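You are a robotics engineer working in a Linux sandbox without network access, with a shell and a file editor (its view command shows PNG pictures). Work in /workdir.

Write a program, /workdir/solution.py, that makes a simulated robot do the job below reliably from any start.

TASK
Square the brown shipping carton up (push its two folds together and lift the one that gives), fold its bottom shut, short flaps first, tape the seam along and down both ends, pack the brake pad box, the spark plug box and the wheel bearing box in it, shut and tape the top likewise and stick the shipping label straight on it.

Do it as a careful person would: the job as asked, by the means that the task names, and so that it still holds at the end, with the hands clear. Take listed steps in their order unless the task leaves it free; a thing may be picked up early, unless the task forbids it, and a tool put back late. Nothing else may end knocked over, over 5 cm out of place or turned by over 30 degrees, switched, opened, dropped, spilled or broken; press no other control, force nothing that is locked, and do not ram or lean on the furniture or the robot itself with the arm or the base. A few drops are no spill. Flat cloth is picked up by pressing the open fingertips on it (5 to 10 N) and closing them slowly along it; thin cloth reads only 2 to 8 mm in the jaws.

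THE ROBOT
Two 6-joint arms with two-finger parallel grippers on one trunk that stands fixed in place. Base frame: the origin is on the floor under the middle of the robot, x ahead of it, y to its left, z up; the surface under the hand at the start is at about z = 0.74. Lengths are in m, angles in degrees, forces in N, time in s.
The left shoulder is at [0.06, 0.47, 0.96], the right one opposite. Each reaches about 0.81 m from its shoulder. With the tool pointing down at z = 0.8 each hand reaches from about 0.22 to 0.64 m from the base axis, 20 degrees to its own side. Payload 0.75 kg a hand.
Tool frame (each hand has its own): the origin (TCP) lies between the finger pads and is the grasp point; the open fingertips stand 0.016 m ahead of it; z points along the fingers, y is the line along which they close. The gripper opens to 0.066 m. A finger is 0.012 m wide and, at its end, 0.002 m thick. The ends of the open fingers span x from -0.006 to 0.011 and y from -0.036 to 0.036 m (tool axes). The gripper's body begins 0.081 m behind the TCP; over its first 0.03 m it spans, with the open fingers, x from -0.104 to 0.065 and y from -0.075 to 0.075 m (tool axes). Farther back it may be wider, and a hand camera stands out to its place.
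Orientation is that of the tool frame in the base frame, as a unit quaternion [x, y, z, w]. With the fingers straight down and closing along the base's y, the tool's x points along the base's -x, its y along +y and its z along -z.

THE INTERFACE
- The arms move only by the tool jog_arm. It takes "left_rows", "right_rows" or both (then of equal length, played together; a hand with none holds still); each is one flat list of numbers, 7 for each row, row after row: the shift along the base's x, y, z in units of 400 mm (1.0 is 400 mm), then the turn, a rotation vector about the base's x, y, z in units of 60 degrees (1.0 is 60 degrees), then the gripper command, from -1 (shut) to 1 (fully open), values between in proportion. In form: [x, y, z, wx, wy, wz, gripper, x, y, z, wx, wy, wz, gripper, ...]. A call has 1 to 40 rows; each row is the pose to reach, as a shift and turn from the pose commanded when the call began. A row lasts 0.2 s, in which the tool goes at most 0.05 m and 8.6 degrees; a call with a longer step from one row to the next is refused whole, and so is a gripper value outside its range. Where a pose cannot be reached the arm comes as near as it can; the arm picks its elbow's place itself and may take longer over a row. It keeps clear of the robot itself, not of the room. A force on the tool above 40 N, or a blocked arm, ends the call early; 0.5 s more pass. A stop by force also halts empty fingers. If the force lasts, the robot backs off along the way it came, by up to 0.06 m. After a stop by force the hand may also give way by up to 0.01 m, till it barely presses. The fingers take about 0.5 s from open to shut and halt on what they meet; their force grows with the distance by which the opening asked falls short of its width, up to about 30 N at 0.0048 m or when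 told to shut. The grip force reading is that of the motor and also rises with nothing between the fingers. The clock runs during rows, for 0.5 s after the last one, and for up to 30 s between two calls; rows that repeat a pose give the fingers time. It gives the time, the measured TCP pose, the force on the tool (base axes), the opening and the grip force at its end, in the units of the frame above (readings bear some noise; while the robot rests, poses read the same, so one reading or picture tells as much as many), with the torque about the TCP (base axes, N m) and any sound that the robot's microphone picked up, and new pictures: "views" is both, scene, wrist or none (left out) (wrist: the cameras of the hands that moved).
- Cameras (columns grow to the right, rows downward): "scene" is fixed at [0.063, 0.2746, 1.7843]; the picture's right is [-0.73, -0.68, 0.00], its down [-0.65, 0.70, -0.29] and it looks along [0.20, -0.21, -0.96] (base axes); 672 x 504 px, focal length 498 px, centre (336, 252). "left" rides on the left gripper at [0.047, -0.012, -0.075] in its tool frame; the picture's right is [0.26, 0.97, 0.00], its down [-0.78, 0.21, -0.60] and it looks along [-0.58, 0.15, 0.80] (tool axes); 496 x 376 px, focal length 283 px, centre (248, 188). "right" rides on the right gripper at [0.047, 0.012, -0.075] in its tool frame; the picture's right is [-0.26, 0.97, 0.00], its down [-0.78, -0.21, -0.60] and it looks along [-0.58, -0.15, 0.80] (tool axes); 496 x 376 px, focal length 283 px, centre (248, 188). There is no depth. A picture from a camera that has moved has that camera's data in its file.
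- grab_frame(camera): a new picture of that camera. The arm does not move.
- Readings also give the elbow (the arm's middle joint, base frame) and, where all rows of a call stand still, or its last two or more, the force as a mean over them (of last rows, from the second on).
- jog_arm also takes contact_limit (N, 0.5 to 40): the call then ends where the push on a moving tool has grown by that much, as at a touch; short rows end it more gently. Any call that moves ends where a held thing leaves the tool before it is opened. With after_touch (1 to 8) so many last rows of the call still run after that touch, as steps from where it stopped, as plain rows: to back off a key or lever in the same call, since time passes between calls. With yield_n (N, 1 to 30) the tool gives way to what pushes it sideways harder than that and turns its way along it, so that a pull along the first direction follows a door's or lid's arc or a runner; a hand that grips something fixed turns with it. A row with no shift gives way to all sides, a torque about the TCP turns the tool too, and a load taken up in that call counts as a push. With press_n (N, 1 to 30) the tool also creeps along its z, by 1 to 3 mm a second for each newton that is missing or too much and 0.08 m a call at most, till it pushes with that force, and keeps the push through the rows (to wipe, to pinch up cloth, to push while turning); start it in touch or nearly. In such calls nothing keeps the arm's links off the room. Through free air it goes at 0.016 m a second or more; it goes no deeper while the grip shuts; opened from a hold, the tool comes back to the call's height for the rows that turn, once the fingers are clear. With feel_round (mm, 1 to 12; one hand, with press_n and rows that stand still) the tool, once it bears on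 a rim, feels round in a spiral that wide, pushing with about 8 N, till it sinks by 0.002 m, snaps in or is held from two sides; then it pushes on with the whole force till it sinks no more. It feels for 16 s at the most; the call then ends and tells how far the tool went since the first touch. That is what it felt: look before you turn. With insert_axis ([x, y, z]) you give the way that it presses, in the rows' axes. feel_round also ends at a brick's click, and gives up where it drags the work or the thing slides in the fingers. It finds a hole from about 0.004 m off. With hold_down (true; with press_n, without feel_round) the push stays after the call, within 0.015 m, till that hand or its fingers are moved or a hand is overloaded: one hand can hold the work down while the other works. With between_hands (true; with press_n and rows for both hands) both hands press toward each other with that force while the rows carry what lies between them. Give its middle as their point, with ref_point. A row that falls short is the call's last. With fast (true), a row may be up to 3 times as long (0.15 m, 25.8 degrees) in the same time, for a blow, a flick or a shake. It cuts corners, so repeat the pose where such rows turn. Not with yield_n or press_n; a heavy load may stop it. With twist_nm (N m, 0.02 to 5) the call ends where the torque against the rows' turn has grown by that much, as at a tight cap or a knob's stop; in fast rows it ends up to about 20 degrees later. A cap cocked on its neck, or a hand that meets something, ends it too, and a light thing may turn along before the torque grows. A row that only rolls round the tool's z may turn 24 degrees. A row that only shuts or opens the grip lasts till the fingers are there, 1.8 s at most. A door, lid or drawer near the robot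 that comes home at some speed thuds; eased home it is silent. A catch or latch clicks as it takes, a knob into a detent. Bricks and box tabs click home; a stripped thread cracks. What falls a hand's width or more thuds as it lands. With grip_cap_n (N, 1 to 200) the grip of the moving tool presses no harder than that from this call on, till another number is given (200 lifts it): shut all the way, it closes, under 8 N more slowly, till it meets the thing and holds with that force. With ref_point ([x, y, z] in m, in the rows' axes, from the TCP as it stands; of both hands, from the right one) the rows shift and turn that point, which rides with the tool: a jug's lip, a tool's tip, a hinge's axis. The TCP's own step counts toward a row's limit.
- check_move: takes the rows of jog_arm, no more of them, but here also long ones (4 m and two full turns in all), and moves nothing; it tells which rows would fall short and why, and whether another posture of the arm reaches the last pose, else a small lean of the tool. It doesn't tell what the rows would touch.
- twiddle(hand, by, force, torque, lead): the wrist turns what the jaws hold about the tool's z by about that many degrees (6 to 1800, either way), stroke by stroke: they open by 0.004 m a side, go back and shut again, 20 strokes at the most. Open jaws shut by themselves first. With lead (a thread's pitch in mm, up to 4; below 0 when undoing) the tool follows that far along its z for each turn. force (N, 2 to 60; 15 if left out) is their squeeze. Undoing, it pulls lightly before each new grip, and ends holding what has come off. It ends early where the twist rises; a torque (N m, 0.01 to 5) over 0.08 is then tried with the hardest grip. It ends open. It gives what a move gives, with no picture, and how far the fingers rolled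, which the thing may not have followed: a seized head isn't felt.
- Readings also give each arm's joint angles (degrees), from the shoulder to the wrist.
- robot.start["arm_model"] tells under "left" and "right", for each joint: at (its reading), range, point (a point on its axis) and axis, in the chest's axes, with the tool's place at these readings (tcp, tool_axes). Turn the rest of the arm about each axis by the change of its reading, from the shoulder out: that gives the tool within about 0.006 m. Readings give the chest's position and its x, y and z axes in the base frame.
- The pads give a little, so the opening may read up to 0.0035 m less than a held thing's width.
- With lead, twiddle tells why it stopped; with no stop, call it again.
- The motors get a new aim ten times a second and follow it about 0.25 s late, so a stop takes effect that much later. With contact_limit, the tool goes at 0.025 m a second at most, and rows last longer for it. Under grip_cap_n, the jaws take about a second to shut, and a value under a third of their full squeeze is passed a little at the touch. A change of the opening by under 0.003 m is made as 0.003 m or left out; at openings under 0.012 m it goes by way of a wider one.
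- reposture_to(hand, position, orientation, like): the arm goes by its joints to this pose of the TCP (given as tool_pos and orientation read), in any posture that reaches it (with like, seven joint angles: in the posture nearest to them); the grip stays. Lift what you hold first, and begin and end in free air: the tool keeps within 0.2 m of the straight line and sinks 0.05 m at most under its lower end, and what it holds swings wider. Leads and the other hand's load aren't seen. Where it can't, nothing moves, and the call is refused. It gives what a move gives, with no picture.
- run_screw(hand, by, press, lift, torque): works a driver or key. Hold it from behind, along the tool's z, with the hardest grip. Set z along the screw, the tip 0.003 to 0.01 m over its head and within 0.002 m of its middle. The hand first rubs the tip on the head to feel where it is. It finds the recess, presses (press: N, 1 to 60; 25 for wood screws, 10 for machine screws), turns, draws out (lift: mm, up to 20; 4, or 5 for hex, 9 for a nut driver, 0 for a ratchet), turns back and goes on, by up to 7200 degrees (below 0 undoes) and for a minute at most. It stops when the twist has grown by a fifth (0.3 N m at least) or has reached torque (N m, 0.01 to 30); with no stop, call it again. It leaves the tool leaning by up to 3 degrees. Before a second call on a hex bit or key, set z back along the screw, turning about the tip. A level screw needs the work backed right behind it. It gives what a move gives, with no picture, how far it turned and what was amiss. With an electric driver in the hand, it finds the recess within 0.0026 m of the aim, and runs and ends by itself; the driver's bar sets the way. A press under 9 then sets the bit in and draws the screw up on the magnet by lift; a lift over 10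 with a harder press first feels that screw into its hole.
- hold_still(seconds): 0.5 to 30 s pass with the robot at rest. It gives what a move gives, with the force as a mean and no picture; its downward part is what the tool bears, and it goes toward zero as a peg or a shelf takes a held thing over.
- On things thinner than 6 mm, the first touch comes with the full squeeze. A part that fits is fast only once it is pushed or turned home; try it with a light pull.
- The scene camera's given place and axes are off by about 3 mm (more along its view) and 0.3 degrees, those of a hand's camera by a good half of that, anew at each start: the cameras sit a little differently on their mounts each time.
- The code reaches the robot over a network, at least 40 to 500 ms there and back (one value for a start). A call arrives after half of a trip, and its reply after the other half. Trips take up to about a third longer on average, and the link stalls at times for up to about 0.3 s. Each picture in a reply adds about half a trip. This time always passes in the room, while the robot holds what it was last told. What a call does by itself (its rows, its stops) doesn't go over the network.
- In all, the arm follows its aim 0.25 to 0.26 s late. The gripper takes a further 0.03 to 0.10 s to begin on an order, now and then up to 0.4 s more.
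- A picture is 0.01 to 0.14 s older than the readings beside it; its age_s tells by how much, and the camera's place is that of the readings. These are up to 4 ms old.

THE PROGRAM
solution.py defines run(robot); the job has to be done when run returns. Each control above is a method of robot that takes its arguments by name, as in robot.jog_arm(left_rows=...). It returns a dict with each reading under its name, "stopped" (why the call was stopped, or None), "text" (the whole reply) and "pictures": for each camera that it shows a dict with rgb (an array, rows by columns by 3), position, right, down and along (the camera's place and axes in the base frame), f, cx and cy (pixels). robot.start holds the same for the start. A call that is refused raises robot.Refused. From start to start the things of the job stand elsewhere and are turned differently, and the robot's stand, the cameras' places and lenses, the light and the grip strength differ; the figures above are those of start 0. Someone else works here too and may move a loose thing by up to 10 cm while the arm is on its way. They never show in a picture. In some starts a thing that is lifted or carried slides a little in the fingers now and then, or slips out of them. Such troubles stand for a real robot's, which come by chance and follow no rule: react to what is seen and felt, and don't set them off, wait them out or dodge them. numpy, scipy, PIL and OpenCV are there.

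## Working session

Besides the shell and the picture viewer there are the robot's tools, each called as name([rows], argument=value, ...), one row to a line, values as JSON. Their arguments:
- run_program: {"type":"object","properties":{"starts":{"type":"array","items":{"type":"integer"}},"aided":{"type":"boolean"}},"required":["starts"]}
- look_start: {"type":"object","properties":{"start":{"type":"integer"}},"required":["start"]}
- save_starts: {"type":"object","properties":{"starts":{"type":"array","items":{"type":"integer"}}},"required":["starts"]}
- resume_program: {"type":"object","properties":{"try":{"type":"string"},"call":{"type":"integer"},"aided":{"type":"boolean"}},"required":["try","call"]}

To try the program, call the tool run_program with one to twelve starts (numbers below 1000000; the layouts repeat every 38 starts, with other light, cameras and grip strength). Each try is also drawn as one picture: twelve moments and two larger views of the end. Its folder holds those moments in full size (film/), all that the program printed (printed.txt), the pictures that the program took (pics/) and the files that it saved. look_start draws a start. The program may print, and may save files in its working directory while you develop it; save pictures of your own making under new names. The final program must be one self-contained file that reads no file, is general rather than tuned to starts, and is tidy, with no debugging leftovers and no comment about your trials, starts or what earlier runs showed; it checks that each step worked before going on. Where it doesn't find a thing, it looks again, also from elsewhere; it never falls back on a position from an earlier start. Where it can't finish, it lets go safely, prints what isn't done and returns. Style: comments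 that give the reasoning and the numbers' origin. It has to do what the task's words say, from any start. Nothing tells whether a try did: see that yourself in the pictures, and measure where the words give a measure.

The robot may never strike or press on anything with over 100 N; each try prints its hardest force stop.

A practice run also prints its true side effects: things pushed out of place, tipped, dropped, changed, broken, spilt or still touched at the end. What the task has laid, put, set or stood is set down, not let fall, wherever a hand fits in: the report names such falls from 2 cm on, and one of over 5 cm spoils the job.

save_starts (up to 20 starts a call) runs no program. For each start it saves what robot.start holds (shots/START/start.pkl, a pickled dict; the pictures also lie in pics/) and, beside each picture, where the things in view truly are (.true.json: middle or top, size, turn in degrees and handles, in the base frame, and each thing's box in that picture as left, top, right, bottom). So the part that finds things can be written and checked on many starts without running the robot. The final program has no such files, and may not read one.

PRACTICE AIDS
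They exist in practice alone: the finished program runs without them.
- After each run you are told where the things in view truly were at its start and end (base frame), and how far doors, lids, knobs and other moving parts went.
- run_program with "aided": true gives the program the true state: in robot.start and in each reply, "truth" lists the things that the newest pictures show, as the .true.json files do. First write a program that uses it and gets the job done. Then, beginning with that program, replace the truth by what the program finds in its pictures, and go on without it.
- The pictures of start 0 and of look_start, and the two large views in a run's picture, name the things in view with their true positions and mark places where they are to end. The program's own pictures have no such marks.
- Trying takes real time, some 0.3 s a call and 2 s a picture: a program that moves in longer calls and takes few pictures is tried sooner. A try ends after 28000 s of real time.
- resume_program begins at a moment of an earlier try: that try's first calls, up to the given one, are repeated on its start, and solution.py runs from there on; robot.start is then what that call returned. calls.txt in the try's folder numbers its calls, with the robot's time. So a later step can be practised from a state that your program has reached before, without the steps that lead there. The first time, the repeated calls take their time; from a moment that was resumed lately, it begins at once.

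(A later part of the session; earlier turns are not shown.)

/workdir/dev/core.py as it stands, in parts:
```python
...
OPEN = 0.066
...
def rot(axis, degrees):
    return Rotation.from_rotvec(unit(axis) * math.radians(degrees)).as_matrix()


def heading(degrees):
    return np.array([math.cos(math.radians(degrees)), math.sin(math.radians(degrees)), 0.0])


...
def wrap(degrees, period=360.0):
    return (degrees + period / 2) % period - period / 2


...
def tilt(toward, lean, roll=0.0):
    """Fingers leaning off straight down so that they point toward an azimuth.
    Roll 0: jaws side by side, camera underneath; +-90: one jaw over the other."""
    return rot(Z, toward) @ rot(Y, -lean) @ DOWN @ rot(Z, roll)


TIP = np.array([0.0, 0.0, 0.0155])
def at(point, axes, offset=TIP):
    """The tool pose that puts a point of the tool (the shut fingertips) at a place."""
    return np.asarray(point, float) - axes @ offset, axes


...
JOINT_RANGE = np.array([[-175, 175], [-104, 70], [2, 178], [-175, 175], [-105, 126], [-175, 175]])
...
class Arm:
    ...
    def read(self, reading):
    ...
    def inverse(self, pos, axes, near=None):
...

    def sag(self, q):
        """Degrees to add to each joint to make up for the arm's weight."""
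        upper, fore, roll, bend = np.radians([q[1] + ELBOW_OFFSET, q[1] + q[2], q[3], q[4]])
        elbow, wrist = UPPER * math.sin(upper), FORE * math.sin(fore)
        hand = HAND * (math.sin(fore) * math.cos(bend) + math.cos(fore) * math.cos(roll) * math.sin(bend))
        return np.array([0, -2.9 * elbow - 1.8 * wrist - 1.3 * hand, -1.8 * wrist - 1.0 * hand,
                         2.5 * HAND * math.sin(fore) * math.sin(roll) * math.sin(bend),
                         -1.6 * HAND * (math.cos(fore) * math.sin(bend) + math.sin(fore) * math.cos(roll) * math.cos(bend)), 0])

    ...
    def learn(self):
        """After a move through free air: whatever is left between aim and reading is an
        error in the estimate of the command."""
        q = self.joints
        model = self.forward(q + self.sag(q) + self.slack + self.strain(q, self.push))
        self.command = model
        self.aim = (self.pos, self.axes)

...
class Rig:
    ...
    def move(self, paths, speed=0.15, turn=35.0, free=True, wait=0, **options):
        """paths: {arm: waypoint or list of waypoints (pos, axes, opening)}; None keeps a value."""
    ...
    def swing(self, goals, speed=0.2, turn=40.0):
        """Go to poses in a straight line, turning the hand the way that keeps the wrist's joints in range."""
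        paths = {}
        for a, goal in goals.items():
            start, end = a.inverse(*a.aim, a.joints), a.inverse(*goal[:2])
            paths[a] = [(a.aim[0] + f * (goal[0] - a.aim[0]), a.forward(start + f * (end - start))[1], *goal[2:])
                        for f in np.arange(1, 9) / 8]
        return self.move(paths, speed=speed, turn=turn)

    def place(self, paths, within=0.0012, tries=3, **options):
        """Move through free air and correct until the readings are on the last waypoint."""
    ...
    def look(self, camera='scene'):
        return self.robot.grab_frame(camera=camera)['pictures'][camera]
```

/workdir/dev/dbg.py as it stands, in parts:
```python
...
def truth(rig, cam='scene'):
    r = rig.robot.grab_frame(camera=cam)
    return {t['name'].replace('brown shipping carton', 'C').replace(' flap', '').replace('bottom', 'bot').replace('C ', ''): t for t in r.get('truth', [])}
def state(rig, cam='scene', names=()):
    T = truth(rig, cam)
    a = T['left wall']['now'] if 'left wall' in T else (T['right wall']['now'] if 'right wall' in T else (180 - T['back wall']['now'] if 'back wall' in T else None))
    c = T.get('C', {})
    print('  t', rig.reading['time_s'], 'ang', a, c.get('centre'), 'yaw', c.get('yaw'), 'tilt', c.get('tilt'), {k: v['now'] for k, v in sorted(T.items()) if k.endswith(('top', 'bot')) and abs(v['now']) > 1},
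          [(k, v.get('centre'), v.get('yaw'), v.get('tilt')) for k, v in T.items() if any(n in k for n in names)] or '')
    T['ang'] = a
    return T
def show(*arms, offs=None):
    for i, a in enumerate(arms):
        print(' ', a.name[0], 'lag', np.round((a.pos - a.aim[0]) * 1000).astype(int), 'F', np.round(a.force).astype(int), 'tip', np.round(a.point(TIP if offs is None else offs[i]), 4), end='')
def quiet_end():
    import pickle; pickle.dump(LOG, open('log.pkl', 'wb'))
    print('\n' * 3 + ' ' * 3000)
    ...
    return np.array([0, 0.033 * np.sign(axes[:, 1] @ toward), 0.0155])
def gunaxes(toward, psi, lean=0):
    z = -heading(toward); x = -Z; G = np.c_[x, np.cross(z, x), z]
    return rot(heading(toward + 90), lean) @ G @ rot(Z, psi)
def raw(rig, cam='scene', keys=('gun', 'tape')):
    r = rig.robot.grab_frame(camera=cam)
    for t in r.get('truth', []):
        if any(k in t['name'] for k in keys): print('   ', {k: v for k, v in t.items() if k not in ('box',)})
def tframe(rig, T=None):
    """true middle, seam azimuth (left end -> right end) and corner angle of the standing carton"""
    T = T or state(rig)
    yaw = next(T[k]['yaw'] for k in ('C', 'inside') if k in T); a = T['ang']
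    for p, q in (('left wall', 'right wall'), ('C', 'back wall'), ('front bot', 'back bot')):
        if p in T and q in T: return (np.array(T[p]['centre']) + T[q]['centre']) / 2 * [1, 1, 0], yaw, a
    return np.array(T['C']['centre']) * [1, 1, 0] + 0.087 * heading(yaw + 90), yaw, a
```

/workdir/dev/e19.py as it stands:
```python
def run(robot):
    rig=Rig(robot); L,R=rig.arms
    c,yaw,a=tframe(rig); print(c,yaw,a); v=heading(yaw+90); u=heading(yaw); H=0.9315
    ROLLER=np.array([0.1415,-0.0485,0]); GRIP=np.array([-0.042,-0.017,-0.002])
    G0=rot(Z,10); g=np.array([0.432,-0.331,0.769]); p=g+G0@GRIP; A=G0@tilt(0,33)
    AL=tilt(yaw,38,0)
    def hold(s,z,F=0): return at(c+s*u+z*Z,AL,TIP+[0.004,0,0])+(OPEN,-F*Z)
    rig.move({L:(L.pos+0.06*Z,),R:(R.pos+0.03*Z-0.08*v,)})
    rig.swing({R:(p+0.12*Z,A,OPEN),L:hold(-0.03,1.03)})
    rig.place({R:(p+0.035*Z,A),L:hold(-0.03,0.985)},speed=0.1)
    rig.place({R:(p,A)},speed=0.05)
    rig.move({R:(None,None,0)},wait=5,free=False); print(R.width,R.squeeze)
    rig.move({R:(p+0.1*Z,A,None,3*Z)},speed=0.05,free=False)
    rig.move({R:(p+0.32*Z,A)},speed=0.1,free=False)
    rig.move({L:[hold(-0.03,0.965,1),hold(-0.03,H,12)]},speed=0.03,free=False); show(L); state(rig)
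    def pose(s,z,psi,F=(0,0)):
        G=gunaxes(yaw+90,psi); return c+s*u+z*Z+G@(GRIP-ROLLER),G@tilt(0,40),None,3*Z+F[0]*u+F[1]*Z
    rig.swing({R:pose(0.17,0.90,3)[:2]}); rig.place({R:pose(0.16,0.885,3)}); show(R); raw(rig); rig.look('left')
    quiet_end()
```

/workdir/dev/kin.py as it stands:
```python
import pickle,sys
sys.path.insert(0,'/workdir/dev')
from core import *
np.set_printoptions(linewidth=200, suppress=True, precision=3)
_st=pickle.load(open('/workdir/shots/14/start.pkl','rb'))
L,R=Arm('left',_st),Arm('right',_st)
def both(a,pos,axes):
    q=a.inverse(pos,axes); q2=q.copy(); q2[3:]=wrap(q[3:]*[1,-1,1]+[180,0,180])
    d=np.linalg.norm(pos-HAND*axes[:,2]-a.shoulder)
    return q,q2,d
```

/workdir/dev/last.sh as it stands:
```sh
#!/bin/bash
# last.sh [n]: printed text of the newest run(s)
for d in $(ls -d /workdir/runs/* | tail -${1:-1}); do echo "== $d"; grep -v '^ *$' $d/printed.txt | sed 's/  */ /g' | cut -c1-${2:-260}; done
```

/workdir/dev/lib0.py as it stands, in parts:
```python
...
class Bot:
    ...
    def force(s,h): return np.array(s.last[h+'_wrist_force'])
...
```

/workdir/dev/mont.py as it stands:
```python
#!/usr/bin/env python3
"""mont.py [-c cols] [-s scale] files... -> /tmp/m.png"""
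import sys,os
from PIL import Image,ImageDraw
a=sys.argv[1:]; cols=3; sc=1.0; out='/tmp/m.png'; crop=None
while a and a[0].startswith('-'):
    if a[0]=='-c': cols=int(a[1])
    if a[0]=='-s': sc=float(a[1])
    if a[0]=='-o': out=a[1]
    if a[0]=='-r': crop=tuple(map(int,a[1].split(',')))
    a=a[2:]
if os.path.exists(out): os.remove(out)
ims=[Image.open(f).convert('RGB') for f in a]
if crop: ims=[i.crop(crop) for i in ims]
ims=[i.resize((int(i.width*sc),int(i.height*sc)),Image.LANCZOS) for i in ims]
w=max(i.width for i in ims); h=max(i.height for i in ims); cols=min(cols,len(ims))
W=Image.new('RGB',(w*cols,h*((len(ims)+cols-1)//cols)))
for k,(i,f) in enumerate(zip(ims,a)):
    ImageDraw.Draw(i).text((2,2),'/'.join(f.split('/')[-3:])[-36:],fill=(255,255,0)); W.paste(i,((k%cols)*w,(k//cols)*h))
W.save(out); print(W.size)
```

View /tmp/m.png

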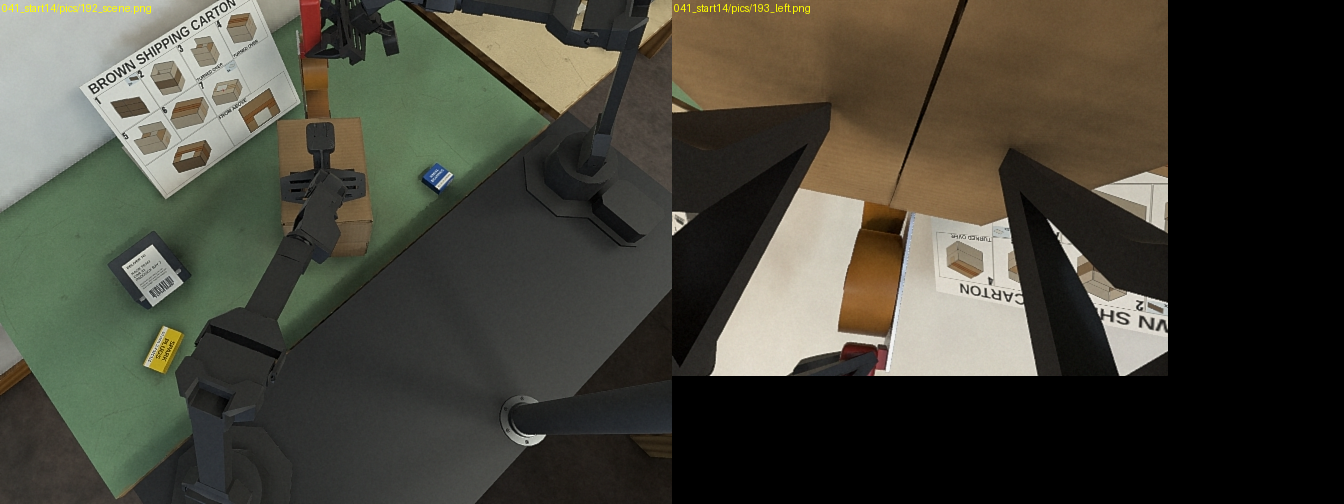

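```bash
cd /workdir; cat > dev/e20.py <<'E'
def run(robot):
    rig=Rig(robot); L,R=rig.arms
    c=np.array([0.397,-0.0365,0]); yaw=-37; v=heading(yaw+90); u=heading(yaw); H=0.9315
    ROLLER=np.array([0.1415,-0.0485,0]); GRIP=np.array([-0.042,-0.017,-0.002]); R.push=3*Z
    AL=tilt(yaw,38,0)
    def hold(s,z,F=0): return at(c+s*u+z*Z,AL,TIP+[0.004,0,0])+(OPEN,-F*Z)
    def pose(s,z,psi,F=(0,0)):
        G=gunaxes(yaw+90,psi); return c+s*u+z*Z+G@(GRIP-ROLLER),G@tilt(0,40),None,3*Z+F[0]*u+F[1]*Z
    def rep():
        d=R.pos-R.aim[0]; r=robot.grab_frame(camera='scene'); T={t['name']:t for t in r['truth']}; g=T.get('red tape gun')
        print('t',r['time_s'],'lag',np.round(1000*np.array([d@u,d@v,d[2]])),'F',np.round([R.force@u,R.force@v,R.force[2]]),g and (round((g['centre']-c)@u,3),round((g['centre']-c)@v,3),g['foot_top_z'][0],g['tilt']),
           [(k[-14:],t.get('centre'),t.get('now')) for k,t in T.items() if k.endswith('left wall') or ('tape' in k and 'gun' not in k)], [t['now'] for k,t in T.items() if 'bottom' in k])
        rig.look('left')
    def go(*seq,speed=0.03,**kw):
        rig.move({R:[pose(*s) for s in seq]},speed=speed,turn=15,free=False,**kw); rep()
    go((0.136,0.885,3),(0.135,0.885,3,(-5,0)),wait=4)
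    go((0.135,0.91,3,(-5,0)))
    go((0.135,0.93,3,(-5,0)),(0.131,0.94,5,(-4,-4)),(0.122,0.943,8,(-2,-6)))
    go((0.08,0.943,15,(-2,-6)))
    go((0.04,0.943,15,(-2,-6)))
    quiet_end()
E
cat dev/core.py dev/dbg.py dev/e20.py > solution.py
```

```text
(no output)
```

resume_program(try="041_start14", call=157, aided=true)

```text
start 14: the program crashed; ended at 294 s after 2 calls; force stops 0; side effects: sp carton back bottom is still touched; sp carton front bottom is still touched; sp gun is still touched; picture: runs/042_start14/film.png
truly, at the start (base frame, m): brown shipping carton middle [0.408, 0.105, 0.742], turned -90.0 degrees; brake pad box middle [0.298, 0.289, 0.755], turned -132.0 degrees; brown shipping carton inside top [0.363, 0.105, 0.828], turned -90.0 degrees; spark plug box middle [0.37, 0.435, 0.752], turned 118.0 degrees; wheel bearing box middle [0.273, -0.29, 0.752], turned -84.0 degrees; shipping label middle [0.493, 0.355, 0.815], turned -90.0 degrees; brown shipping carton back bottom flap middle [0.314, -0.065, 0.752], turned to 0.0 degrees (shut 90.0, open 0.0); label feeder middle [0.519, 0.355, 0.777], turned -90.0 degrees; brown shipping carton back wall middle [0.408, -0.065, 0.752], turned to 178.0 degrees (shut 90.0, open 0.0); brown shipping carton front bottom flap middle [0.314, 0.105, 0.742], turned to 0.0 degrees (shut 90.0, open 0.0); brown shipping carton left bottom flap middle [0.318, 0.14, 0.749], turned to 0.0 degrees (shut 90.0, open 0.0); brown shipping carton left wall middle [0.408, 0.14, 0.749], turned to 2.0 degrees (shut 90.0, open 0.0); brown shipping carton back top flap middle [0.502, -0.065, 0.752], turned to 0.0 degrees (shut 90.0, open 0.0); brown shipping carton front top flap middle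 [0.502, 0.105, 0.742], turned to 0.0 degrees (shut 90.0, open 0.0); brown shipping carton left top flap middle [0.498, 0.14, 0.749], turned to 0.0 degrees (shut 90.0, open 0.0); red tape gun middle [0.432, -0.331, 0.769], turned 10.0 degrees
truly, at the end (base frame, m): brown shipping carton middle [0.342, -0.104, 0.876], turned -37.0 degrees; brake pad box middle [0.298, 0.289, 0.755], turned -132.0 degrees; brown shipping carton inside top [0.394, -0.035, 0.921], turned -37.0 degrees; spark plug box middle [0.37, 0.435, 0.752], turned 118.0 degrees; wheel bearing box middle [0.273, -0.29, 0.752], turned -84.0 degrees; shipping label middle [0.493, 0.355, 0.815], turned -90.0 degrees; brown shipping carton left bottom flap middle [0.333, 0.009, 0.923], turned to 90.0 degrees (shut 90.0, open 0.0); brown shipping carton front bottom flap middle [0.368, -0.07, 0.927], turned to 90.3 degrees (shut 90.0, open 0.0); brown shipping carton back bottom flap middle [0.426, -0.004, 0.927], turned to 90.3 degrees (shut 90.0, open 0.0); red tape gun middle [0.539, -0.136, 1.046], turned -30.0 degrees; brown shipping carton left wall middle [0.3, 0.036, 0.876], turned to 87.7 degrees (shut 90.0, open 0.0); brown shipping carton back wall middle [0.452, 0.03, 0.876], turned to 92.3 degrees (shut 90.0, open 0.0); brown shipping carton right bottom flap middle [0.461, -0.083, 0.923], turned to 90.0 degrees (shut 90.0, open 0.0); brown shipping carton right wall middle [0.494, -0.11, 0.876], turned to 87.7 degrees (shut 90.0, open 0.0); brown shipping carton left top flap middle [0.3, 0.036, 0.787], turned to -0.0 degrees (shut 90.0, open 0.0); brown shipping carton right top flap middle [0.494, -0.11, 0.787], turned to -0.0 degrees (shut 90.0, open 0.0)
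truly, parts that move: brown shipping carton back bottom flap turns from 90 (shut) to 0 (open) degrees: 0 at the start, 0 to 90.3 on the way, 90.3 at the end; brown shipping carton back wall turns from 90 (shut) to 0 (open) degrees: 178 at the start, 92.3 to 178 on the way, 92.3 at the end; brown shipping carton front bottom flap turns from 90 (shut) to 0 (open) degrees: 0 at the start, 0 to 90.3 on the way, 90.3 at the end; brown shipping carton left bottom flap turns from 90 (shut) to 0 (open) degrees: 0 at the start, 0 to 90 on the way, 90 at the end; brown shipping carton left wall turns from 90 (shut) to 0 (open) degrees: 2 at the start, 2 to 87.7 on the way, 87.7 at the end; brown shipping carton back top flap turns from 90 (shut) to 0 (open) degrees: 0 at the start, 0 to 0 on the way, 0 at the end; brown shipping carton front top flap turns from 90 (shut) to 0 (open) degrees: 0 at the start, 0 to 0 on the way, 0 at the end; brown shipping carton left top flap turns from 90 (shut) to 0 (open) degrees: 0 at the start, 0 to 0 on the way, -0 at the end
Traceback (most recent call last):
  File "solution.py", line 312, in run
    go((0.136,0.885,3),(0.135,0.885,3,(-5,0)),wait=4)
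    ~~^^^^^^^^^^^^^^^^^^^^^^^^^^^^^^^^^^^^^^^^^^^^^^^
  File "solution.py", line 311, in go
    rig.move({R:[pose(*s) for s in seq]},speed=speed,turn=15,free=False,**kw); rep()
                                                                               ~~~^^
  File "solution.py", line 307, in rep
    print('t',r['time_s'],'lag',np.round(1000*np.array([d@u,d@v,d[2]])),'F',np.round([R.force@u,R.force@v,R.force[2]]),g and (round((g['centre']-c)@u,3),round((g['centre']-c)@v,3),g['foot_top_z'][0],g['tilt']),
              ~^^^^^^^^^^
KeyError: 'time_s'
```

```bash
cd /workdir; dev/last.sh; d=$(ls -d runs/* | tail -1); tail -1 $d/calls.txt; python dev/mont.py -c 3 -s 0.8 $(ls $d/pics/*.png | tail -6)
```

```text
== /workdir/runs/042_start14
Traceback (most recent call last):
 File "solution.py", line 312, in run
 go((0.136,0.885,3),(0.135,0.885,3,(-5,0)),wait=4)
 ~~^^^^^^^^^^^^^^^^^^^^^^^^^^^^^^^^^^^^^^^^^^^^^^^
 File "solution.py", line 311, in go
 rig.move({R:[pose(*s) for s in seq]},speed=speed,turn=15,free=False,**kw); rep()
 ~~~^^
 File "solution.py", line 307, in rep
 print('t',r['time_s'],'lag',np.round(1000*np.array([d@u,d@v,d[2]])),'F',np.round([R.force@u,R.force@v,R.force[2]]),g and (round((g['centre']-c)@u,3),round((g['centre']-c)@v,3),g['foot_top_z'][0],g['tilt']),
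 ~^^^^^^^^^^
KeyError: 'time_s'
159 293.6 s grab_frame
(1074, 403)
```

View /tmp/m.png

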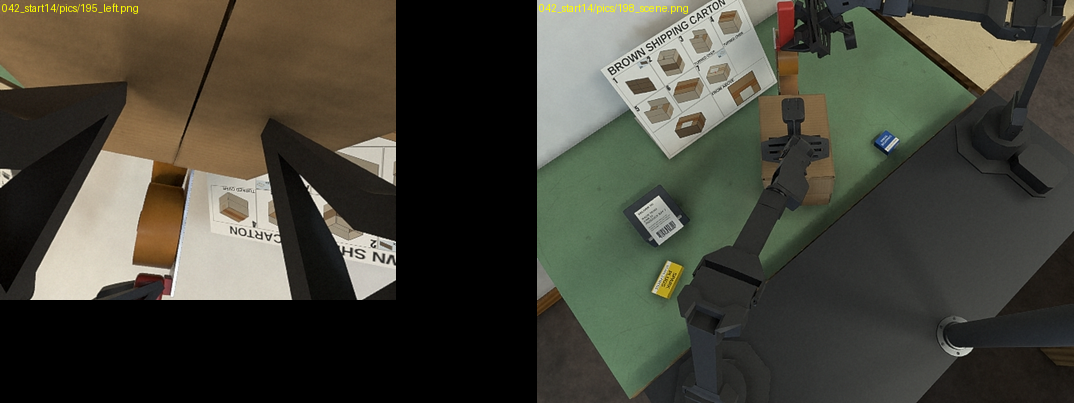

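```bash
cd /workdir; sed -i "s/r\['time_s'\]/rig.reading['time_s']/; s/R.push=3\*Z/R.push=3*Z; R.learn()/" dev/e20.py; cat dev/core.py dev/dbg.py dev/e20.py > solution.py
```

```text
(no output)
```

resume_program(try="041_start14", call=157, aided=true)

```text
start 14: the program ran to its end; ended at 306 s after 15 calls; force stops 0; side effects: sp carton back bottom is still touched; sp carton front bottom is still touched; sp gun is still touched; picture: runs/043_start14/film.png
truly, at the start (base frame, m): brown shipping carton middle [0.408, 0.105, 0.742], turned -90.0 degrees; brake pad box middle [0.298, 0.289, 0.755], turned -132.0 degrees; brown shipping carton inside top [0.363, 0.105, 0.828], turned -90.0 degrees; spark plug box middle [0.37, 0.435, 0.752], turned 118.0 degrees; wheel bearing box middle [0.273, -0.29, 0.752], turned -84.0 degrees; shipping label middle [0.493, 0.355, 0.815], turned -90.0 degrees; brown shipping carton back bottom flap middle [0.314, -0.065, 0.752], turned to 0.0 degrees (shut 90.0, open 0.0); label feeder middle [0.519, 0.355, 0.777], turned -90.0 degrees; brown shipping carton back wall middle [0.408, -0.065, 0.752], turned to 178.0 degrees (shut 90.0, open 0.0); brown shipping carton front bottom flap middle [0.314, 0.105, 0.742], turned to 0.0 degrees (shut 90.0, open 0.0); brown shipping carton left bottom flap middle [0.318, 0.14, 0.749], turned to 0.0 degrees (shut 90.0, open 0.0); brown shipping carton left wall middle [0.408, 0.14, 0.749], turned to 2.0 degrees (shut 90.0, open 0.0); brown shipping carton back top flap middle [0.502, -0.065, 0.752], turned to 0.0 degrees (shut 90.0, open 0.0); brown shipping carton front top flap middle [0.502, 0.105, 0.742], turned to 0.0 degrees (shut 90.0,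 open 0.0); brown shipping carton left top flap middle [0.498, 0.14, 0.749], turned to 0.0 degrees (shut 90.0, open 0.0); red tape gun middle [0.432, -0.331, 0.769], turned 10.0 degrees
truly, at the end (base frame, m): brown shipping carton middle [0.342, -0.104, 0.876], turned -37.0 degrees; brown shipping carton inside top [0.394, -0.035, 0.921], turned -37.0 degrees; spark plug box middle [0.37, 0.435, 0.752], turned 118.0 degrees; wheel bearing box middle [0.273, -0.29, 0.752], turned -84.0 degrees; shipping label middle [0.493, 0.355, 0.815], turned -90.0 degrees; brown shipping carton left bottom flap middle [0.333, 0.009, 0.923], turned to 90.0 degrees (shut 90.0, open 0.0); brown shipping carton front bottom flap middle [0.368, -0.07, 0.927], turned to 90.3 degrees (shut 90.0, open 0.0); brown shipping carton back bottom flap middle [0.426, -0.004, 0.927], turned to 90.3 degrees (shut 90.0, open 0.0); red tape gun middle [0.439, -0.061, 1.091], turned -38.0 degrees; brown shipping carton left wall middle [0.3, 0.036, 0.876], turned to 87.7 degrees (shut 90.0, open 0.0); brown shipping carton back wall middle [0.452, 0.03, 0.876], turned to 92.3 degrees (shut 90.0, open 0.0); brown shipping carton right bottom flap middle [0.461, -0.083, 0.923], turned to 90.0 degrees (shut 90.0, open 0.0); brown shipping carton right wall middle [0.494, -0.11, 0.876], turned to 87.7 degrees (shut 90.0, open 0.0); brown shipping carton left top flap middle [0.3, 0.036, 0.787], turned to -0.0 degrees (shut 90.0, open 0.0); leaflet middle [0.762, 0.02, 0.873], turned -90.0 degrees; label feeder middle [0.519, 0.355, 0.777], turned -90.0 degrees
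truly, parts that move: brown shipping carton back bottom flap turns from 90 (shut) to 0 (open) degrees: 0 at the start, 0 to 90.3 on the way, 90.3 at the end; brown shipping carton back wall turns from 90 (shut) to 0 (open) degrees: 178 at the start, 92.3 to 178 on the way, 92.3 at the end; brown shipping carton front bottom flap turns from 90 (shut) to 0 (open) degrees: 0 at the start, 0 to 90.3 on the way, 90.3 at the end; brown shipping carton left bottom flap turns from 90 (shut) to 0 (open) degrees: 0 at the start, 0 to 90 on the way, 90 at the end; brown shipping carton left wall turns from 90 (shut) to 0 (open) degrees: 2 at the start, 2 to 87.7 on the way, 87.7 at the end; brown shipping carton back top flap turns from 90 (shut) to 0 (open) degrees: 0 at the start, 0 to 0 on the way, 0 at the end; brown shipping carton front top flap turns from 90 (shut) to 0 (open) degrees: 0 at the start, 0 to 0 on the way, 0 at the end; brown shipping carton left top flap turns from 90 (shut) to 0 (open) degrees: 0 at the start, 0 to 0 on the way, -0 at the end
```

```bash
cd /workdir; dev/last.sh; d=$(ls -d runs/* | tail -1); tail -1 $d/calls.txt; python dev/mont.py -c 2 -s 0.8 $(ls $d/pics/*.png | tail -4)
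```

```text
== /workdir/runs/043_start14
REMARK 293.5 ['heard: rip']
t 293.5 lag [-2. 2. 4.] F [ 7. 7. -4.] (np.float64(0.173), np.float64(0.005), 0.879, 90) [('rton left wall', [0.3, 0.036, 0.876], 87.7)] [90.0, 90.3, 90.3, 90.0]
t 295.7 lag [-3. 2. 4.] F [ 5. 1. -8.] (np.float64(0.172), np.float64(0.005), 0.903, 90) [('rton left wall', [0.3, 0.036, 0.876], 87.7)] [90.0, 90.3, 90.3, 90.0]
t 299.1 lag [-7. 3. -5.] F [3. 8. 1.] (np.float64(0.142), np.float64(0.005), 0.927, 89) [('rton left wall', [0.3, 0.036, 0.876], 87.7)] [90.0, 90.3, 90.3, 90.0]
t 302.5 lag [-8. 2. -7.] F [ 1. 7. -2.] (np.float64(0.084), np.float64(0.005), 0.925, 89) [('rton left wall', [0.3, 0.036, 0.876], 87.7)] [90.0, 90.3, 90.3, 90.0]
CLIP 7 ('right', array([ 51., 7., 82., -12., 40., 177.]))
t 305.1 lag [ -7. 1. -11.] F [ 0. 8. -3.] (np.float64(0.048), np.float64(0.006), 0.924, 87) [('rton left wall', [0.3, 0.036, 0.876], 87.7)] [90.0, 90.3, 90.3, 90.0]
172 305.5 s grab_frame
(1074, 806)
```

View /tmp/m.png

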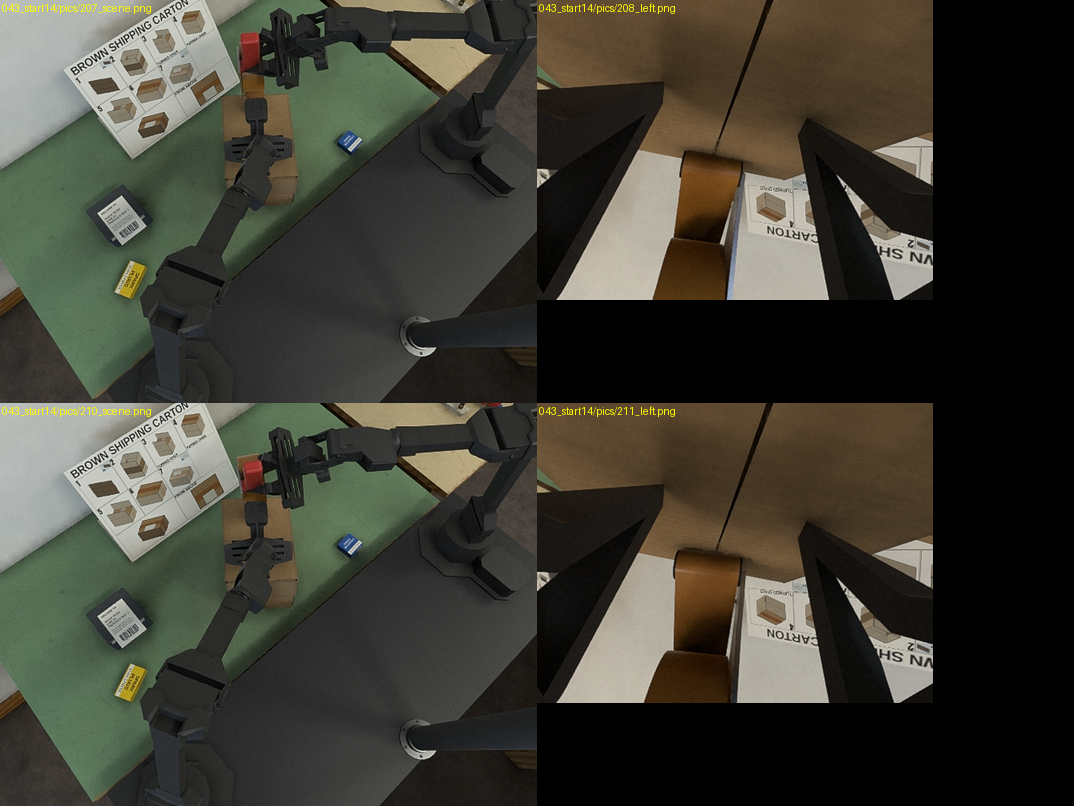

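```bash
cd /workdir
cat > dev/k2.py <<'E'
from kin import *
from dbg_geo import *
ROLLER=np.array([0.1415,-0.0485,0]); GRIP=np.array([-0.042,-0.017,-0.002])
for roll in (0,180):
  print('roll',roll)
  for gy,g in ((10,(0.432,-0.331)),(4,(0.38,-0.25)),(22,(0.58,-0.43)),(4,(0.58,-0.43)),(22,(0.38,-0.25))):
    G0=rot(Z,gy); print(' pick',gy,g,*np.round(both(R,np.array([*g,0.769])+G0@GRIP,G0@tilt(0,33,roll))[:2]))
  for yaw in (-37,-20,-55):
    c=np.array([0.397,-0.0365,0]); u=heading(yaw)
    for s,z,psi in ((0.135,0.885,3),(0.122,0.943,8),(0.04,0.943,15),(-0.04,0.943,30),(-0.122,0.943,45),(-0.135,0.88,50)):
        G=gunaxes(yaw+90,psi); q,q2,d=both(R,c+s*u+z*Z+G@(GRIP-ROLLER),G@tilt(0,40,roll)); print(yaw,s,psi,np.round(q),np.round(q2[3:]),round(d,3))
E
python - <<'E'
s=open('/workdir/dev/dbg.py').read()
a=s.index('def gunaxes'); b=s.index('def raw')
open('/workdir/dev/dbg_geo.py','w').write('from core import *\n'+s[a:b])
E
python dev/k2.py
```

```text
roll 0
 pick 10 (0.432, -0.331) [  23.   20.  143. -155.   17.  167.] [ 23.  20. 143.  25. -17. -13.]
 pick 4 (0.38, -0.25) [  48.   21.  141. -105.   23.  146.] [ 48.  21. 141.  75. -23. -34.]
 pick 22 (0.58, -0.43) [ -5.  33. 112.  70.  15. -92.] [  -5.   33.  112. -110.  -15.   88.]
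 pick 4 (0.58, -0.43) [  2.  31. 116.  79.   1. -80.] [   2.   31.  116. -101.   -1.  100.]
 pick 22 (0.38, -0.25) [  38.   19.  145. -151.   18.  166.] [ 38.  19. 145.  29. -18. -14.]
-37 0.135 3 [ 31.  14.  83.  25.  37. 143.] [-155.  -37.  -37.] 0.49
-37 0.122 8 [ 36.  11.  77.  11.  43. 155.] [-169.  -43.  -25.] 0.51
-37 0.04 15 [  53.    7.   82.  -15.   41. -180.] [165. -41.   0.] 0.494
-37 -0.04 30 [  75.   14.   78.  -47.   53. -155.] [133. -53.  25.] 0.506
-37 -0.122 45 [  91.   31.   59.  -61.   71. -152.] [119. -71.  28.] 0.554
-37 -0.135 50 [  94.   38.   62.  -68.   71. -144.] [112. -71.  36.] 0.546
-20 0.135 3 [ 29.  27.  63.  37.  53. 125.] [-143.  -53.  -55.] 0.544
-20 0.122 8 [ 33.  22.  61.  28.  55. 132.] [-152.  -55.  -48.] 0.551
-20 0.04 15 [ 47.   9.  81.  13.  41. 144.] [-167.  -41.  -36.] 0.499
-20 -0.04 30 [  70.    2.   93.  -34.   35. -175.] [146. -35.   5.] 0.459
-20 -0.122 45 [  92.    9.   92.  -65.   52. -149.] [115. -52.  31.] 0.461
-20 -0.135 50 [  97.   17.   98.  -77.   53. -134.] [103. -53.  46.] 0.44
-55 0.135 3 [  37.    4.   97.   -7.   29. -175.] [173. -29.   5.] 0.443
-55 0.122 8 [  43.    3.   87.  -17.   42. -168.] [163. -42.  12.] 0.48
-55 0.04 15 [  60.   10.   78.  -37.   52. -150.] [143. -52.  30.] 0.505
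-55 -0.04 30 [  76.   30.   53.  -51.   73. -148.] [129. -73.  32.] 0.567
-55 -0.122 45 [  87.   58.   12.  -62.   93. -164.] [118. -93.  16.] 0.65
-55 -0.135 50 [  89.   66.   12.  -66.   92. -160.] [114. -92.  20.] 0.653
roll 180
 pick 10 (0.432, -0.331) [  23.   20.  143. -155.   17.  -13.] [ 23.  20. 143.  25. -17. 167.]
 pick 4 (0.38, -0.25) [  48.   21.  141. -105.   23.  -34.] [ 48.  21. 141.  75. -23. 146.]
 pick 22 (0.58, -0.43) [ -5.  33. 112.  70.  15.  88.] [  -5.   33.  112. -110.  -15.  -92.]
 pick 4 (0.58, -0.43) [  2.  31. 116.  79.   1. 100.] [   2.   31.  116. -101.   -1.  -80.]
 pick 22 (0.38, -0.25) [  38.   19.  145. -151.   18.  -14.] [ 38.  19. 145.  29. -18. 166.]
-37 0.135 3 [ 31.  14.  83.  25.  37. -37.] [-155.  -37.  143.] 0.49
-37 0.122 8 [ 36.  11.  77.  11.  43. -25.] [-169.  -43.  155.] 0.51
-37 0.04 15 [ 53.   7.  82. -15.  41.   0.] [ 165.  -41. -180.] 0.494
-37 -0.04 30 [ 75.  14.  78. -47.  53.  25.] [ 133.  -53. -155.] 0.506
-37 -0.122 45 [ 91.  31.  59. -61.  71.  28.] [ 119.  -71. -152.] 0.554
-37 -0.135 50 [ 94.  38.  62. -68.  71.  36.] [ 112.  -71. -144.] 0.546
-20 0.135 3 [ 29.  27.  63.  37.  53. -55.] [-143.  -53.  125.] 0.544
-20 0.122 8 [ 33.  22.  61.  28.  55. -48.] [-152.  -55.  132.] 0.551
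-20 0.04 15 [ 47.   9.  81.  13.  41. -36.] [-167.  -41.  144.] 0.499
-20 -0.04 30 [ 70.   2.  93. -34.  35.   5.] [ 146.  -35. -175.] 0.459
-20 -0.122 45 [ 92.   9.  92. -65.  52.  31.] [ 115.  -52. -149.] 0.461
-20 -0.135 50 [ 97.  17.  98. -77.  53.  46.] [ 103.  -53. -134.] 0.44
-55 0.135 3 [37.  4. 97. -7. 29.  5.] [ 173.  -29. -175.] 0.443
-55 0.122 8 [ 43.   3.  87. -17.  42.  12.] [ 163.  -42. -168.] 0.48
-55 0.04 15 [ 60.  10.  78. -37.  52.  30.] [ 143.  -52. -150.] 0.505
-55 -0.04 30 [ 76.  30.  53. -51.  73.  32.] [ 129.  -73. -148.] 0.567
-55 -0.122 45 [ 87.  58.  12. -62.  93.  16.] [ 118.  -93. -164.] 0.65
-55 -0.135 50 [ 89.  66.  12. -66.  92.  20.] [ 114.  -92. -160.] 0.653
```

```bash
cd /workdir
python - <<'E'
s=open('dev/core.py').read()
s=s.replace('''    def sag(self, q):''','''    def posture(self, pos, axes, near):
        """Of the two ways in which the wrist reaches a pose, the one that fits its ranges and is nearer."""
        q = self.inverse(pos, axes)
        both = (q, np.r_[q[:3], wrap(q[3:] * [1, -1, 1] + [180, 0, 180])])
        return min(both, key=lambda c: np.abs(c - near)[3:] @ [1.5, 1, 1]
                   + 40 * np.maximum(0, np.maximum(JOINT_RANGE[:, 0] + 6 - c, c - JOINT_RANGE[:, 1] + 6)).sum())

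    def sag(self, q):''')
s=s.replace("start, end = a.inverse(*a.aim, a.joints), a.inverse(*goal[:2])","start = a.inverse(*a.aim, a.joints)\n            end = a.posture(*goal[:2], start)")
s=s.replace("for f in np.arange(1, 9) / 8]","for f in np.arange(1, 17) / 16]")
open('dev/core.py','w').write(s)
E
cat > dev/e19.py <<'E'
def run(robot):
    rig=Rig(robot); L,R=rig.arms
    c,yaw,a=tframe(rig); print(c,yaw,a); v=heading(yaw+90); u=heading(yaw); H=0.9315
    ROLLER=np.array([0.1415,-0.0485,0]); GRIP=np.array([-0.042,-0.017,-0.002])
    G0=rot(Z,10); g=np.array([0.432,-0.331,0.769]); p=g+G0@GRIP; A=G0@tilt(0,33,180)
    AL=tilt(yaw,38,0)
    def rep():
        T=truth(rig); t=T.get('red tape gun')
        if t: 
            cen=R.axes.T@(t['centre']-R.pos); h=R.axes.T@(t['handles'][0]-R.pos); d=cen-h
            print(np.round(R.joints),'centre',cen,'handle',h,'beta',round(math.degrees(math.atan2(d[2],d[0]))),t['tilt'],t['foot_top_z'])
    def hold(s,z,F=0): return at(c+s*u+z*Z,AL,TIP+[0.004,0,0])+(OPEN,-F*Z)
    rig.move({L:(L.pos+0.06*Z,),R:(R.pos+0.03*Z-0.08*v,)})
    rig.swing({R:(p+0.15*Z,A,OPEN),L:hold(-0.03,1.03)}); print(R.joints)
    rig.place({R:(p+0.035*Z,A),L:hold(-0.03,0.985)},speed=0.1); print(R.joints)
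    rig.place({R:(p,A)},speed=0.05); rep()
    rig.move({R:(None,None,0)},wait=5,free=False); print(R.width,R.squeeze); rep()
    rig.move({R:(p+0.1*Z,A,None,3*Z)},speed=0.05,free=False); rep()
    rig.move({R:(p+0.32*Z,A)},speed=0.1,free=False); rep()
    rig.move({L:[hold(-0.03,0.965,1),hold(-0.03,H,12)]},speed=0.03,free=False); show(L); state(rig)
    def pose(s,z,psi,F=(0,0)):
        G=gunaxes(yaw+90,psi); return c+s*u+z*Z+G@(GRIP-ROLLER),G@tilt(0,40,180),None,3*Z+F[0]*u+F[1]*Z
    rig.swing({R:pose(0.21,0.93,3)[:2]}); rep(); rig.place({R:pose(0.16,0.885,3)}); rep(); show(R); raw(rig); rig.look('left')
    quiet_end()
E
cat dev/core.py dev/dbg.py dev/e19.py > solution.py
```

```text
(no output)
```

resume_program(try="040_start14", call=139, aided=true)

```text
start 14: the program ran to its end; ended at 301 s after 26 calls; force stops 0; side effects: sp carton back bottom is still touched; sp carton front bottom is still touched; sp gun is still touched; picture: runs/044_start14/film.png
truly, at the start (base frame, m): brown shipping carton middle [0.408, 0.105, 0.742], turned -90.0 degrees; brake pad box middle [0.298, 0.289, 0.755], turned -132.0 degrees; brown shipping carton inside top [0.363, 0.105, 0.828], turned -90.0 degrees; spark plug box middle [0.37, 0.435, 0.752], turned 118.0 degrees; wheel bearing box middle [0.273, -0.29, 0.752], turned -84.0 degrees; shipping label middle [0.493, 0.355, 0.815], turned -90.0 degrees; brown shipping carton back bottom flap middle [0.314, -0.065, 0.752], turned to 0.0 degrees (shut 90.0, open 0.0); label feeder middle [0.519, 0.355, 0.777], turned -90.0 degrees; brown shipping carton back wall middle [0.408, -0.065, 0.752], turned to 178.0 degrees (shut 90.0, open 0.0); brown shipping carton front bottom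 flap middle [0.314, 0.105, 0.742], turned to 0.0 degrees (shut 90.0, open 0.0); brown shipping carton left bottom flap middle [0.318, 0.14, 0.749], turned to 0.0 degrees (shut 90.0, open 0.0); brown shipping carton left wall middle [0.408, 0.14, 0.749], turned to 2.0 degrees (shut 90.0, open 0.0); brown shipping carton back top flap middle [0.502, -0.065, 0.752], turned to 0.0 degrees (shut 90.0, open 0.0); brown shipping carton front top flap middle [0.502, 0.105, 0.742], turned to 0.0 degrees (shut 90.0, open 0.0); brown shipping carton left top flap middle [0.498, 0.14, 0.749], turned to 0.0 degrees (shut 90.0, open 0.0); red tape gun middle [0.432, -0.331, 0.769], turned 10.0 degrees
truly, at the end (base frame, m): brown shipping carton middle [0.341, -0.106, 0.876], turned -37.0 degrees; brown shipping carton inside top [0.393, -0.037, 0.921], turned -37.0 degrees; spark plug box middle [0.37, 0.435, 0.752], turned 118.0 degrees; wheel bearing box middle [0.273, -0.29, 0.752], turned -84.0 degrees; shipping label middle [0.493, 0.355, 0.815], turned -90.0 degrees; brown shipping carton left bottom flap middle [0.332, 0.007, 0.923], turned to 90.0 degrees (shut 90.0, open 0.0); brown shipping carton front bottom flap middle [0.367, -0.071, 0.927], turned to 90.3 degrees (shut 90.0, open 0.0); brown shipping carton back bottom flap middle [0.424, -0.006, 0.927], turned to 90.3 degrees (shut 90.0, open 0.0); red tape gun middle [0.558, -0.154, 1.03], turned -19.0 degrees; brown shipping carton left wall middle [0.298, 0.035, 0.876], turned to 87.7 degrees (shut 90.0, open 0.0); brown shipping carton back wall middle [0.45, 0.029, 0.876], turned to 92.3 degrees (shut 90.0, open 0.0); brown shipping carton right bottom flap middle [0.459, -0.085, 0.923], turned to 90.1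 degrees (shut 90.0, open 0.0); brown shipping carton right wall middle [0.493, -0.112, 0.876], turned to 87.7 degrees (shut 90.0, open 0.0); brown shipping carton left top flap middle [0.298, 0.035, 0.787], turned to -0.0 degrees (shut 90.0, open 0.0); leaflet middle [0.762, 0.02, 0.873], turned -90.0 degrees; label feeder middle [0.519, 0.355, 0.777], turned -90.0 degrees
truly, parts that move: brown shipping carton back bottom flap turns from 90 (shut) to 0 (open) degrees: 0 at the start, 0 to 90.3 on the way, 90.3 at the end; brown shipping carton back wall turns from 90 (shut) to 0 (open) degrees: 178 at the start, 92.3 to 178 on the way, 92.3 at the end; brown shipping carton front bottom flap turns from 90 (shut) to 0 (open) degrees: 0 at the start, 0 to 90.3 on the way, 90.3 at the end; brown shipping carton left bottom flap turns from 90 (shut) to 0 (open) degrees: 0 at the start, 0 to 90 on the way, 90 at the end; brown shipping carton left wall turns from 90 (shut) to 0 (open) degrees: 2 at the start, 2 to 87.7 on the way, 87.7 at the end; brown shipping carton back top flap turns from 90 (shut) to 0 (open) degrees: 0 at the start, 0 to 0 on the way, 0 at the end; brown shipping carton front top flap turns from 90 (shut) to 0 (open) degrees: 0 at the start, 0 to 0 on the way, 0 at the end; brown shipping carton left top flap turns from 90 (shut) to 0 (open) degrees: 0 at the start, 0 to 0 on the way, -0 at the end
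```

```bash
cd /workdir; dev/last.sh; d=$(ls -d runs/* | tail -1); tail -1 $d/calls.txt; python dev/mont.py -c 3 -s 0.6 $(ls $d/pics/*.png | tail -9)
```

```text
== /workdir/runs/044_start14
 t 261.9 ang 87.7 [0.342, -0.104, 0.876] yaw -37.0 tilt 90 {'back bot': 53.1, 'front bot': 53.4, 'left bot': 89.9, 'right bot': 88.9} 
[ 0.397 -0.0365 0. ] -37.0 87.7
[ 23.0286 -10.158 137.6817 -20.3213 20.8469 -149.8002]
[ 22.9936 11.6178 143.6753 -137.821 10.5592 -31.1876]
[ 23. 20. 143. -156. 17. -12.] centre [ 0.036 -0.0162 0.0215] handle [-0.0424 0.0006 -0.0293] beta 33 0 [0.74, 0.798]
0.022 29.9
[ 23. 20. 143. -155. 17. -13.] centre [ 0.0367 -0.0222 0.0217] handle [-0.0427 -0.0095 -0.0297] beta 33 0 [0.74, 0.798]
[ 23. -2. 141. -38. 11. -133.] centre [ 0.0281 -0.0179 0.0236] handle [-0.0446 -0.0008 -0.0351] beta 39 7 [0.812, 0.908]
[ 23. -21. 113. -8. 57. -165.] centre [ 0.0282 -0.0145 0.0233] handle [-0.0444 0.0011 -0.037 ] beta 40 7 [1.03, 1.128]
 l lag [-2 -2 1] F [-2 0 22] tip [ 0.3734 -0.0224 0.935 ] t 288.3 ang 87.7 [0.341, -0.106, 0.876] yaw -37.0 tilt 90 {'back bot': 90.3, 'front bot': 90.3, 'left bot': 90.0, 'right bot': 90.1} 
[ 23. 20. 65. 27. 51. -41.] centre [ 0.0301 -0.0147 0.0279] handle [-0.0412 0.0018 -0.0334] beta 41 90 [0.919, 1.231]
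[ 28. 16. 81. 28. 39. -41.] centre [ 0.0307 -0.0145 0.027 ] handle [-0.0407 0.0007 -0.0342] beta 41 91 [0.874, 1.187]
 r lag [0 0 0] F [ 7 4 -3] tip [ 0.5516 -0.1357 1.0601] {'name': 'red tape gun', 'centre': [0.558, -0.154, 1.03], 'size': [0.307, 0.125, 0.058], 'yaw': -19.0, 'tilt': 91, 'foot_top_z': [0.874, 1.186], 'handles': [[0.541, -0.143, 1.123]]}
165 300.6 s grab_frame
(1209, 906)
```

View /tmp/m.png

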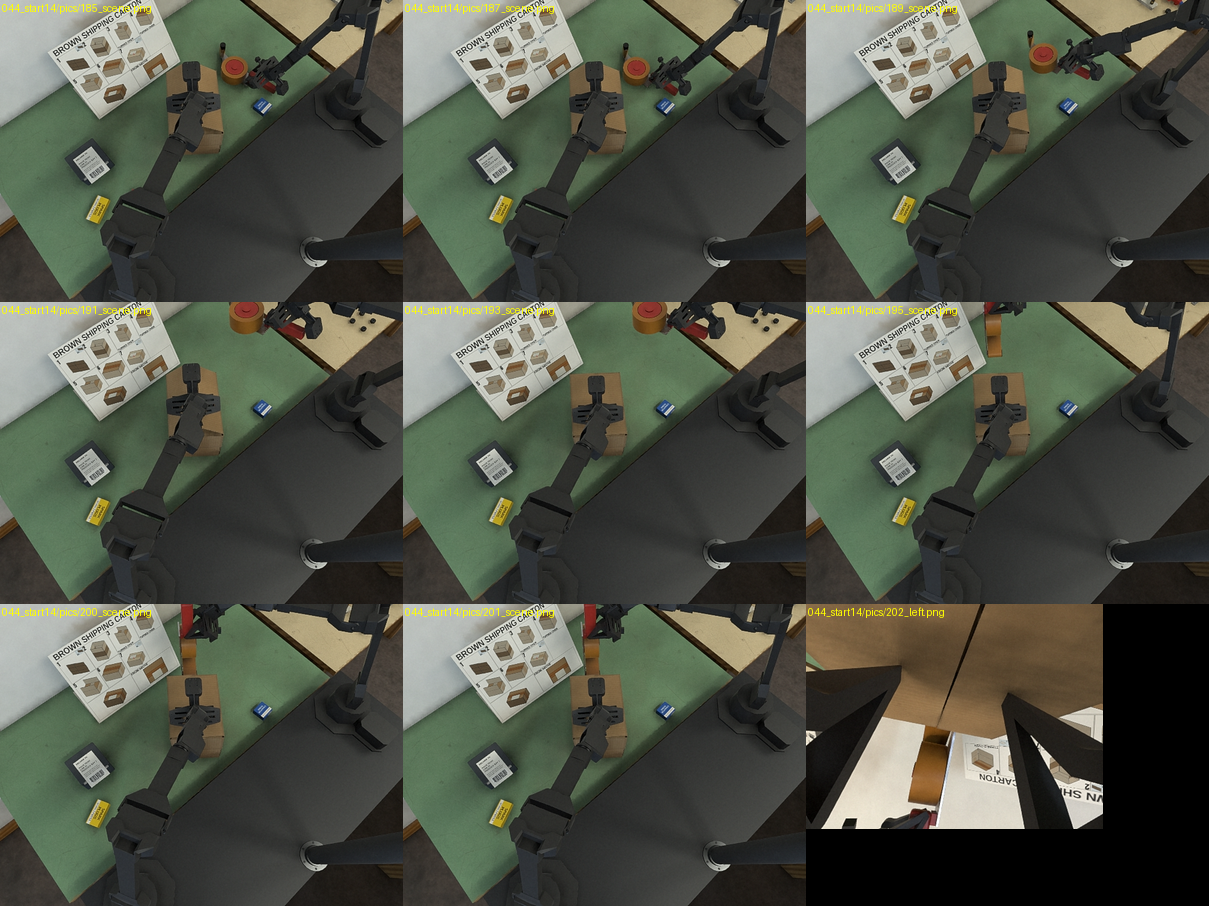

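```bash
cd /workdir; cat > dev/e20.py <<'E'
def run(robot):
    rig=Rig(robot); L,R=rig.arms
    c=np.array([0.3955,-0.0385,0]); yaw=-37; v=heading(yaw+90); u=heading(yaw); H=0.9315
    ROLLER=np.array([0.1415,-0.0485,0]); GRIP=np.array([-0.042,-0.017,-0.002]); R.push=3*Z; R.learn(); L.push=-12*Z; L.learn()
    AL=tilt(yaw,38,0); AS=tilt(yaw-50,45,0)
    def hold(s,z,F=0): return at(c+s*u+z*Z,AL,TIP+[0.004,0,0])+(OPEN,-F*Z)
    def side(s,z,F=0): return at(c+s*u+0.058*v+z*Z,AS,TIP+[0.004,0,0])+(0.0,-F*Z)
    def pose(s,z,psi,F=(0,0)):
        G=gunaxes(yaw+90,psi); return c+s*u+z*Z+G@(GRIP-ROLLER),G@tilt(0,41,180),None,3*Z+F[0]*u+F[1]*Z
    def rep():
        d=R.pos-R.aim[0]; r=robot.grab_frame(camera='scene'); T={t['name']:t for t in r['truth']}; g=T.get('red tape gun')
        print('t',rig.reading['time_s'],'lag',np.round(1000*np.array([d@u,d@v,d[2]])),'F',np.round([R.force@u,R.force@v,R.force[2]]),g and np.array([(g['centre']-c)@u,(g['centre']-c)@v,g['foot_top_z'][0],g['tilt']]).round(3),
           [(k[-14:],t.get('centre'),t.get('now')) for k,t in T.items() if k.endswith('left wall') or ('tape' in k and 'gun' not in k)], [t['now'] for k,t in T.items() if 'bottom' in k])
    def go(*seq,speed=0.03,**kw):
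        rig.move({R:[pose(*s) for s in seq]},speed=speed,turn=15,free=False,**kw); rep()
    go((0.136,0.882,3),(0.135,0.882,3,(-4,0)),wait=2)
    go((0.135,0.93,3,(-4,0)),(0.131,0.94,5,(-3,-4)),(0.122,0.943,8,(-1,-6)))
    go((0.04,0.943,15,(-1,-6)))
    rig.move({L:[hold(-0.03,H,0),hold(-0.05,0.98)]},speed=0.05); rep()
    rig.move({L:[side(-0.03,0.98),side(-0.03,H+0.002)]},speed=0.06); rig.move({L:side(-0.03,H,12)},free=False); rep(); rig.look('left')
    go((-0.04,0.943,30,(-1,-6)))
    go((-0.12,0.943,45,(-1,-5))); rig.look('left')
    go((-0.131,0.94,48,(2,-4)),(-0.136,0.93,50,(4,-1)),(-0.136,0.875,50,(4,-1)))
    for psi in (40,30,20):
        go((-0.136,0.875,psi,(4,-1)))
    go((-0.136,0.875,20,(0,0)),(-0.17,0.875,30,(0,0)))
    go((-0.17,0.95,30,(0,0)),speed=0.06)
    rig.move({L:[side(-0.03,H,0),side(-0.03,1.0)]},speed=0.06); rig.move({L:(L.pos+0.2*Y,)}); rep()
    quiet_end()
E
cat dev/core.py dev/dbg.py dev/e20.py > solution.py
```

```text
(no output)
```

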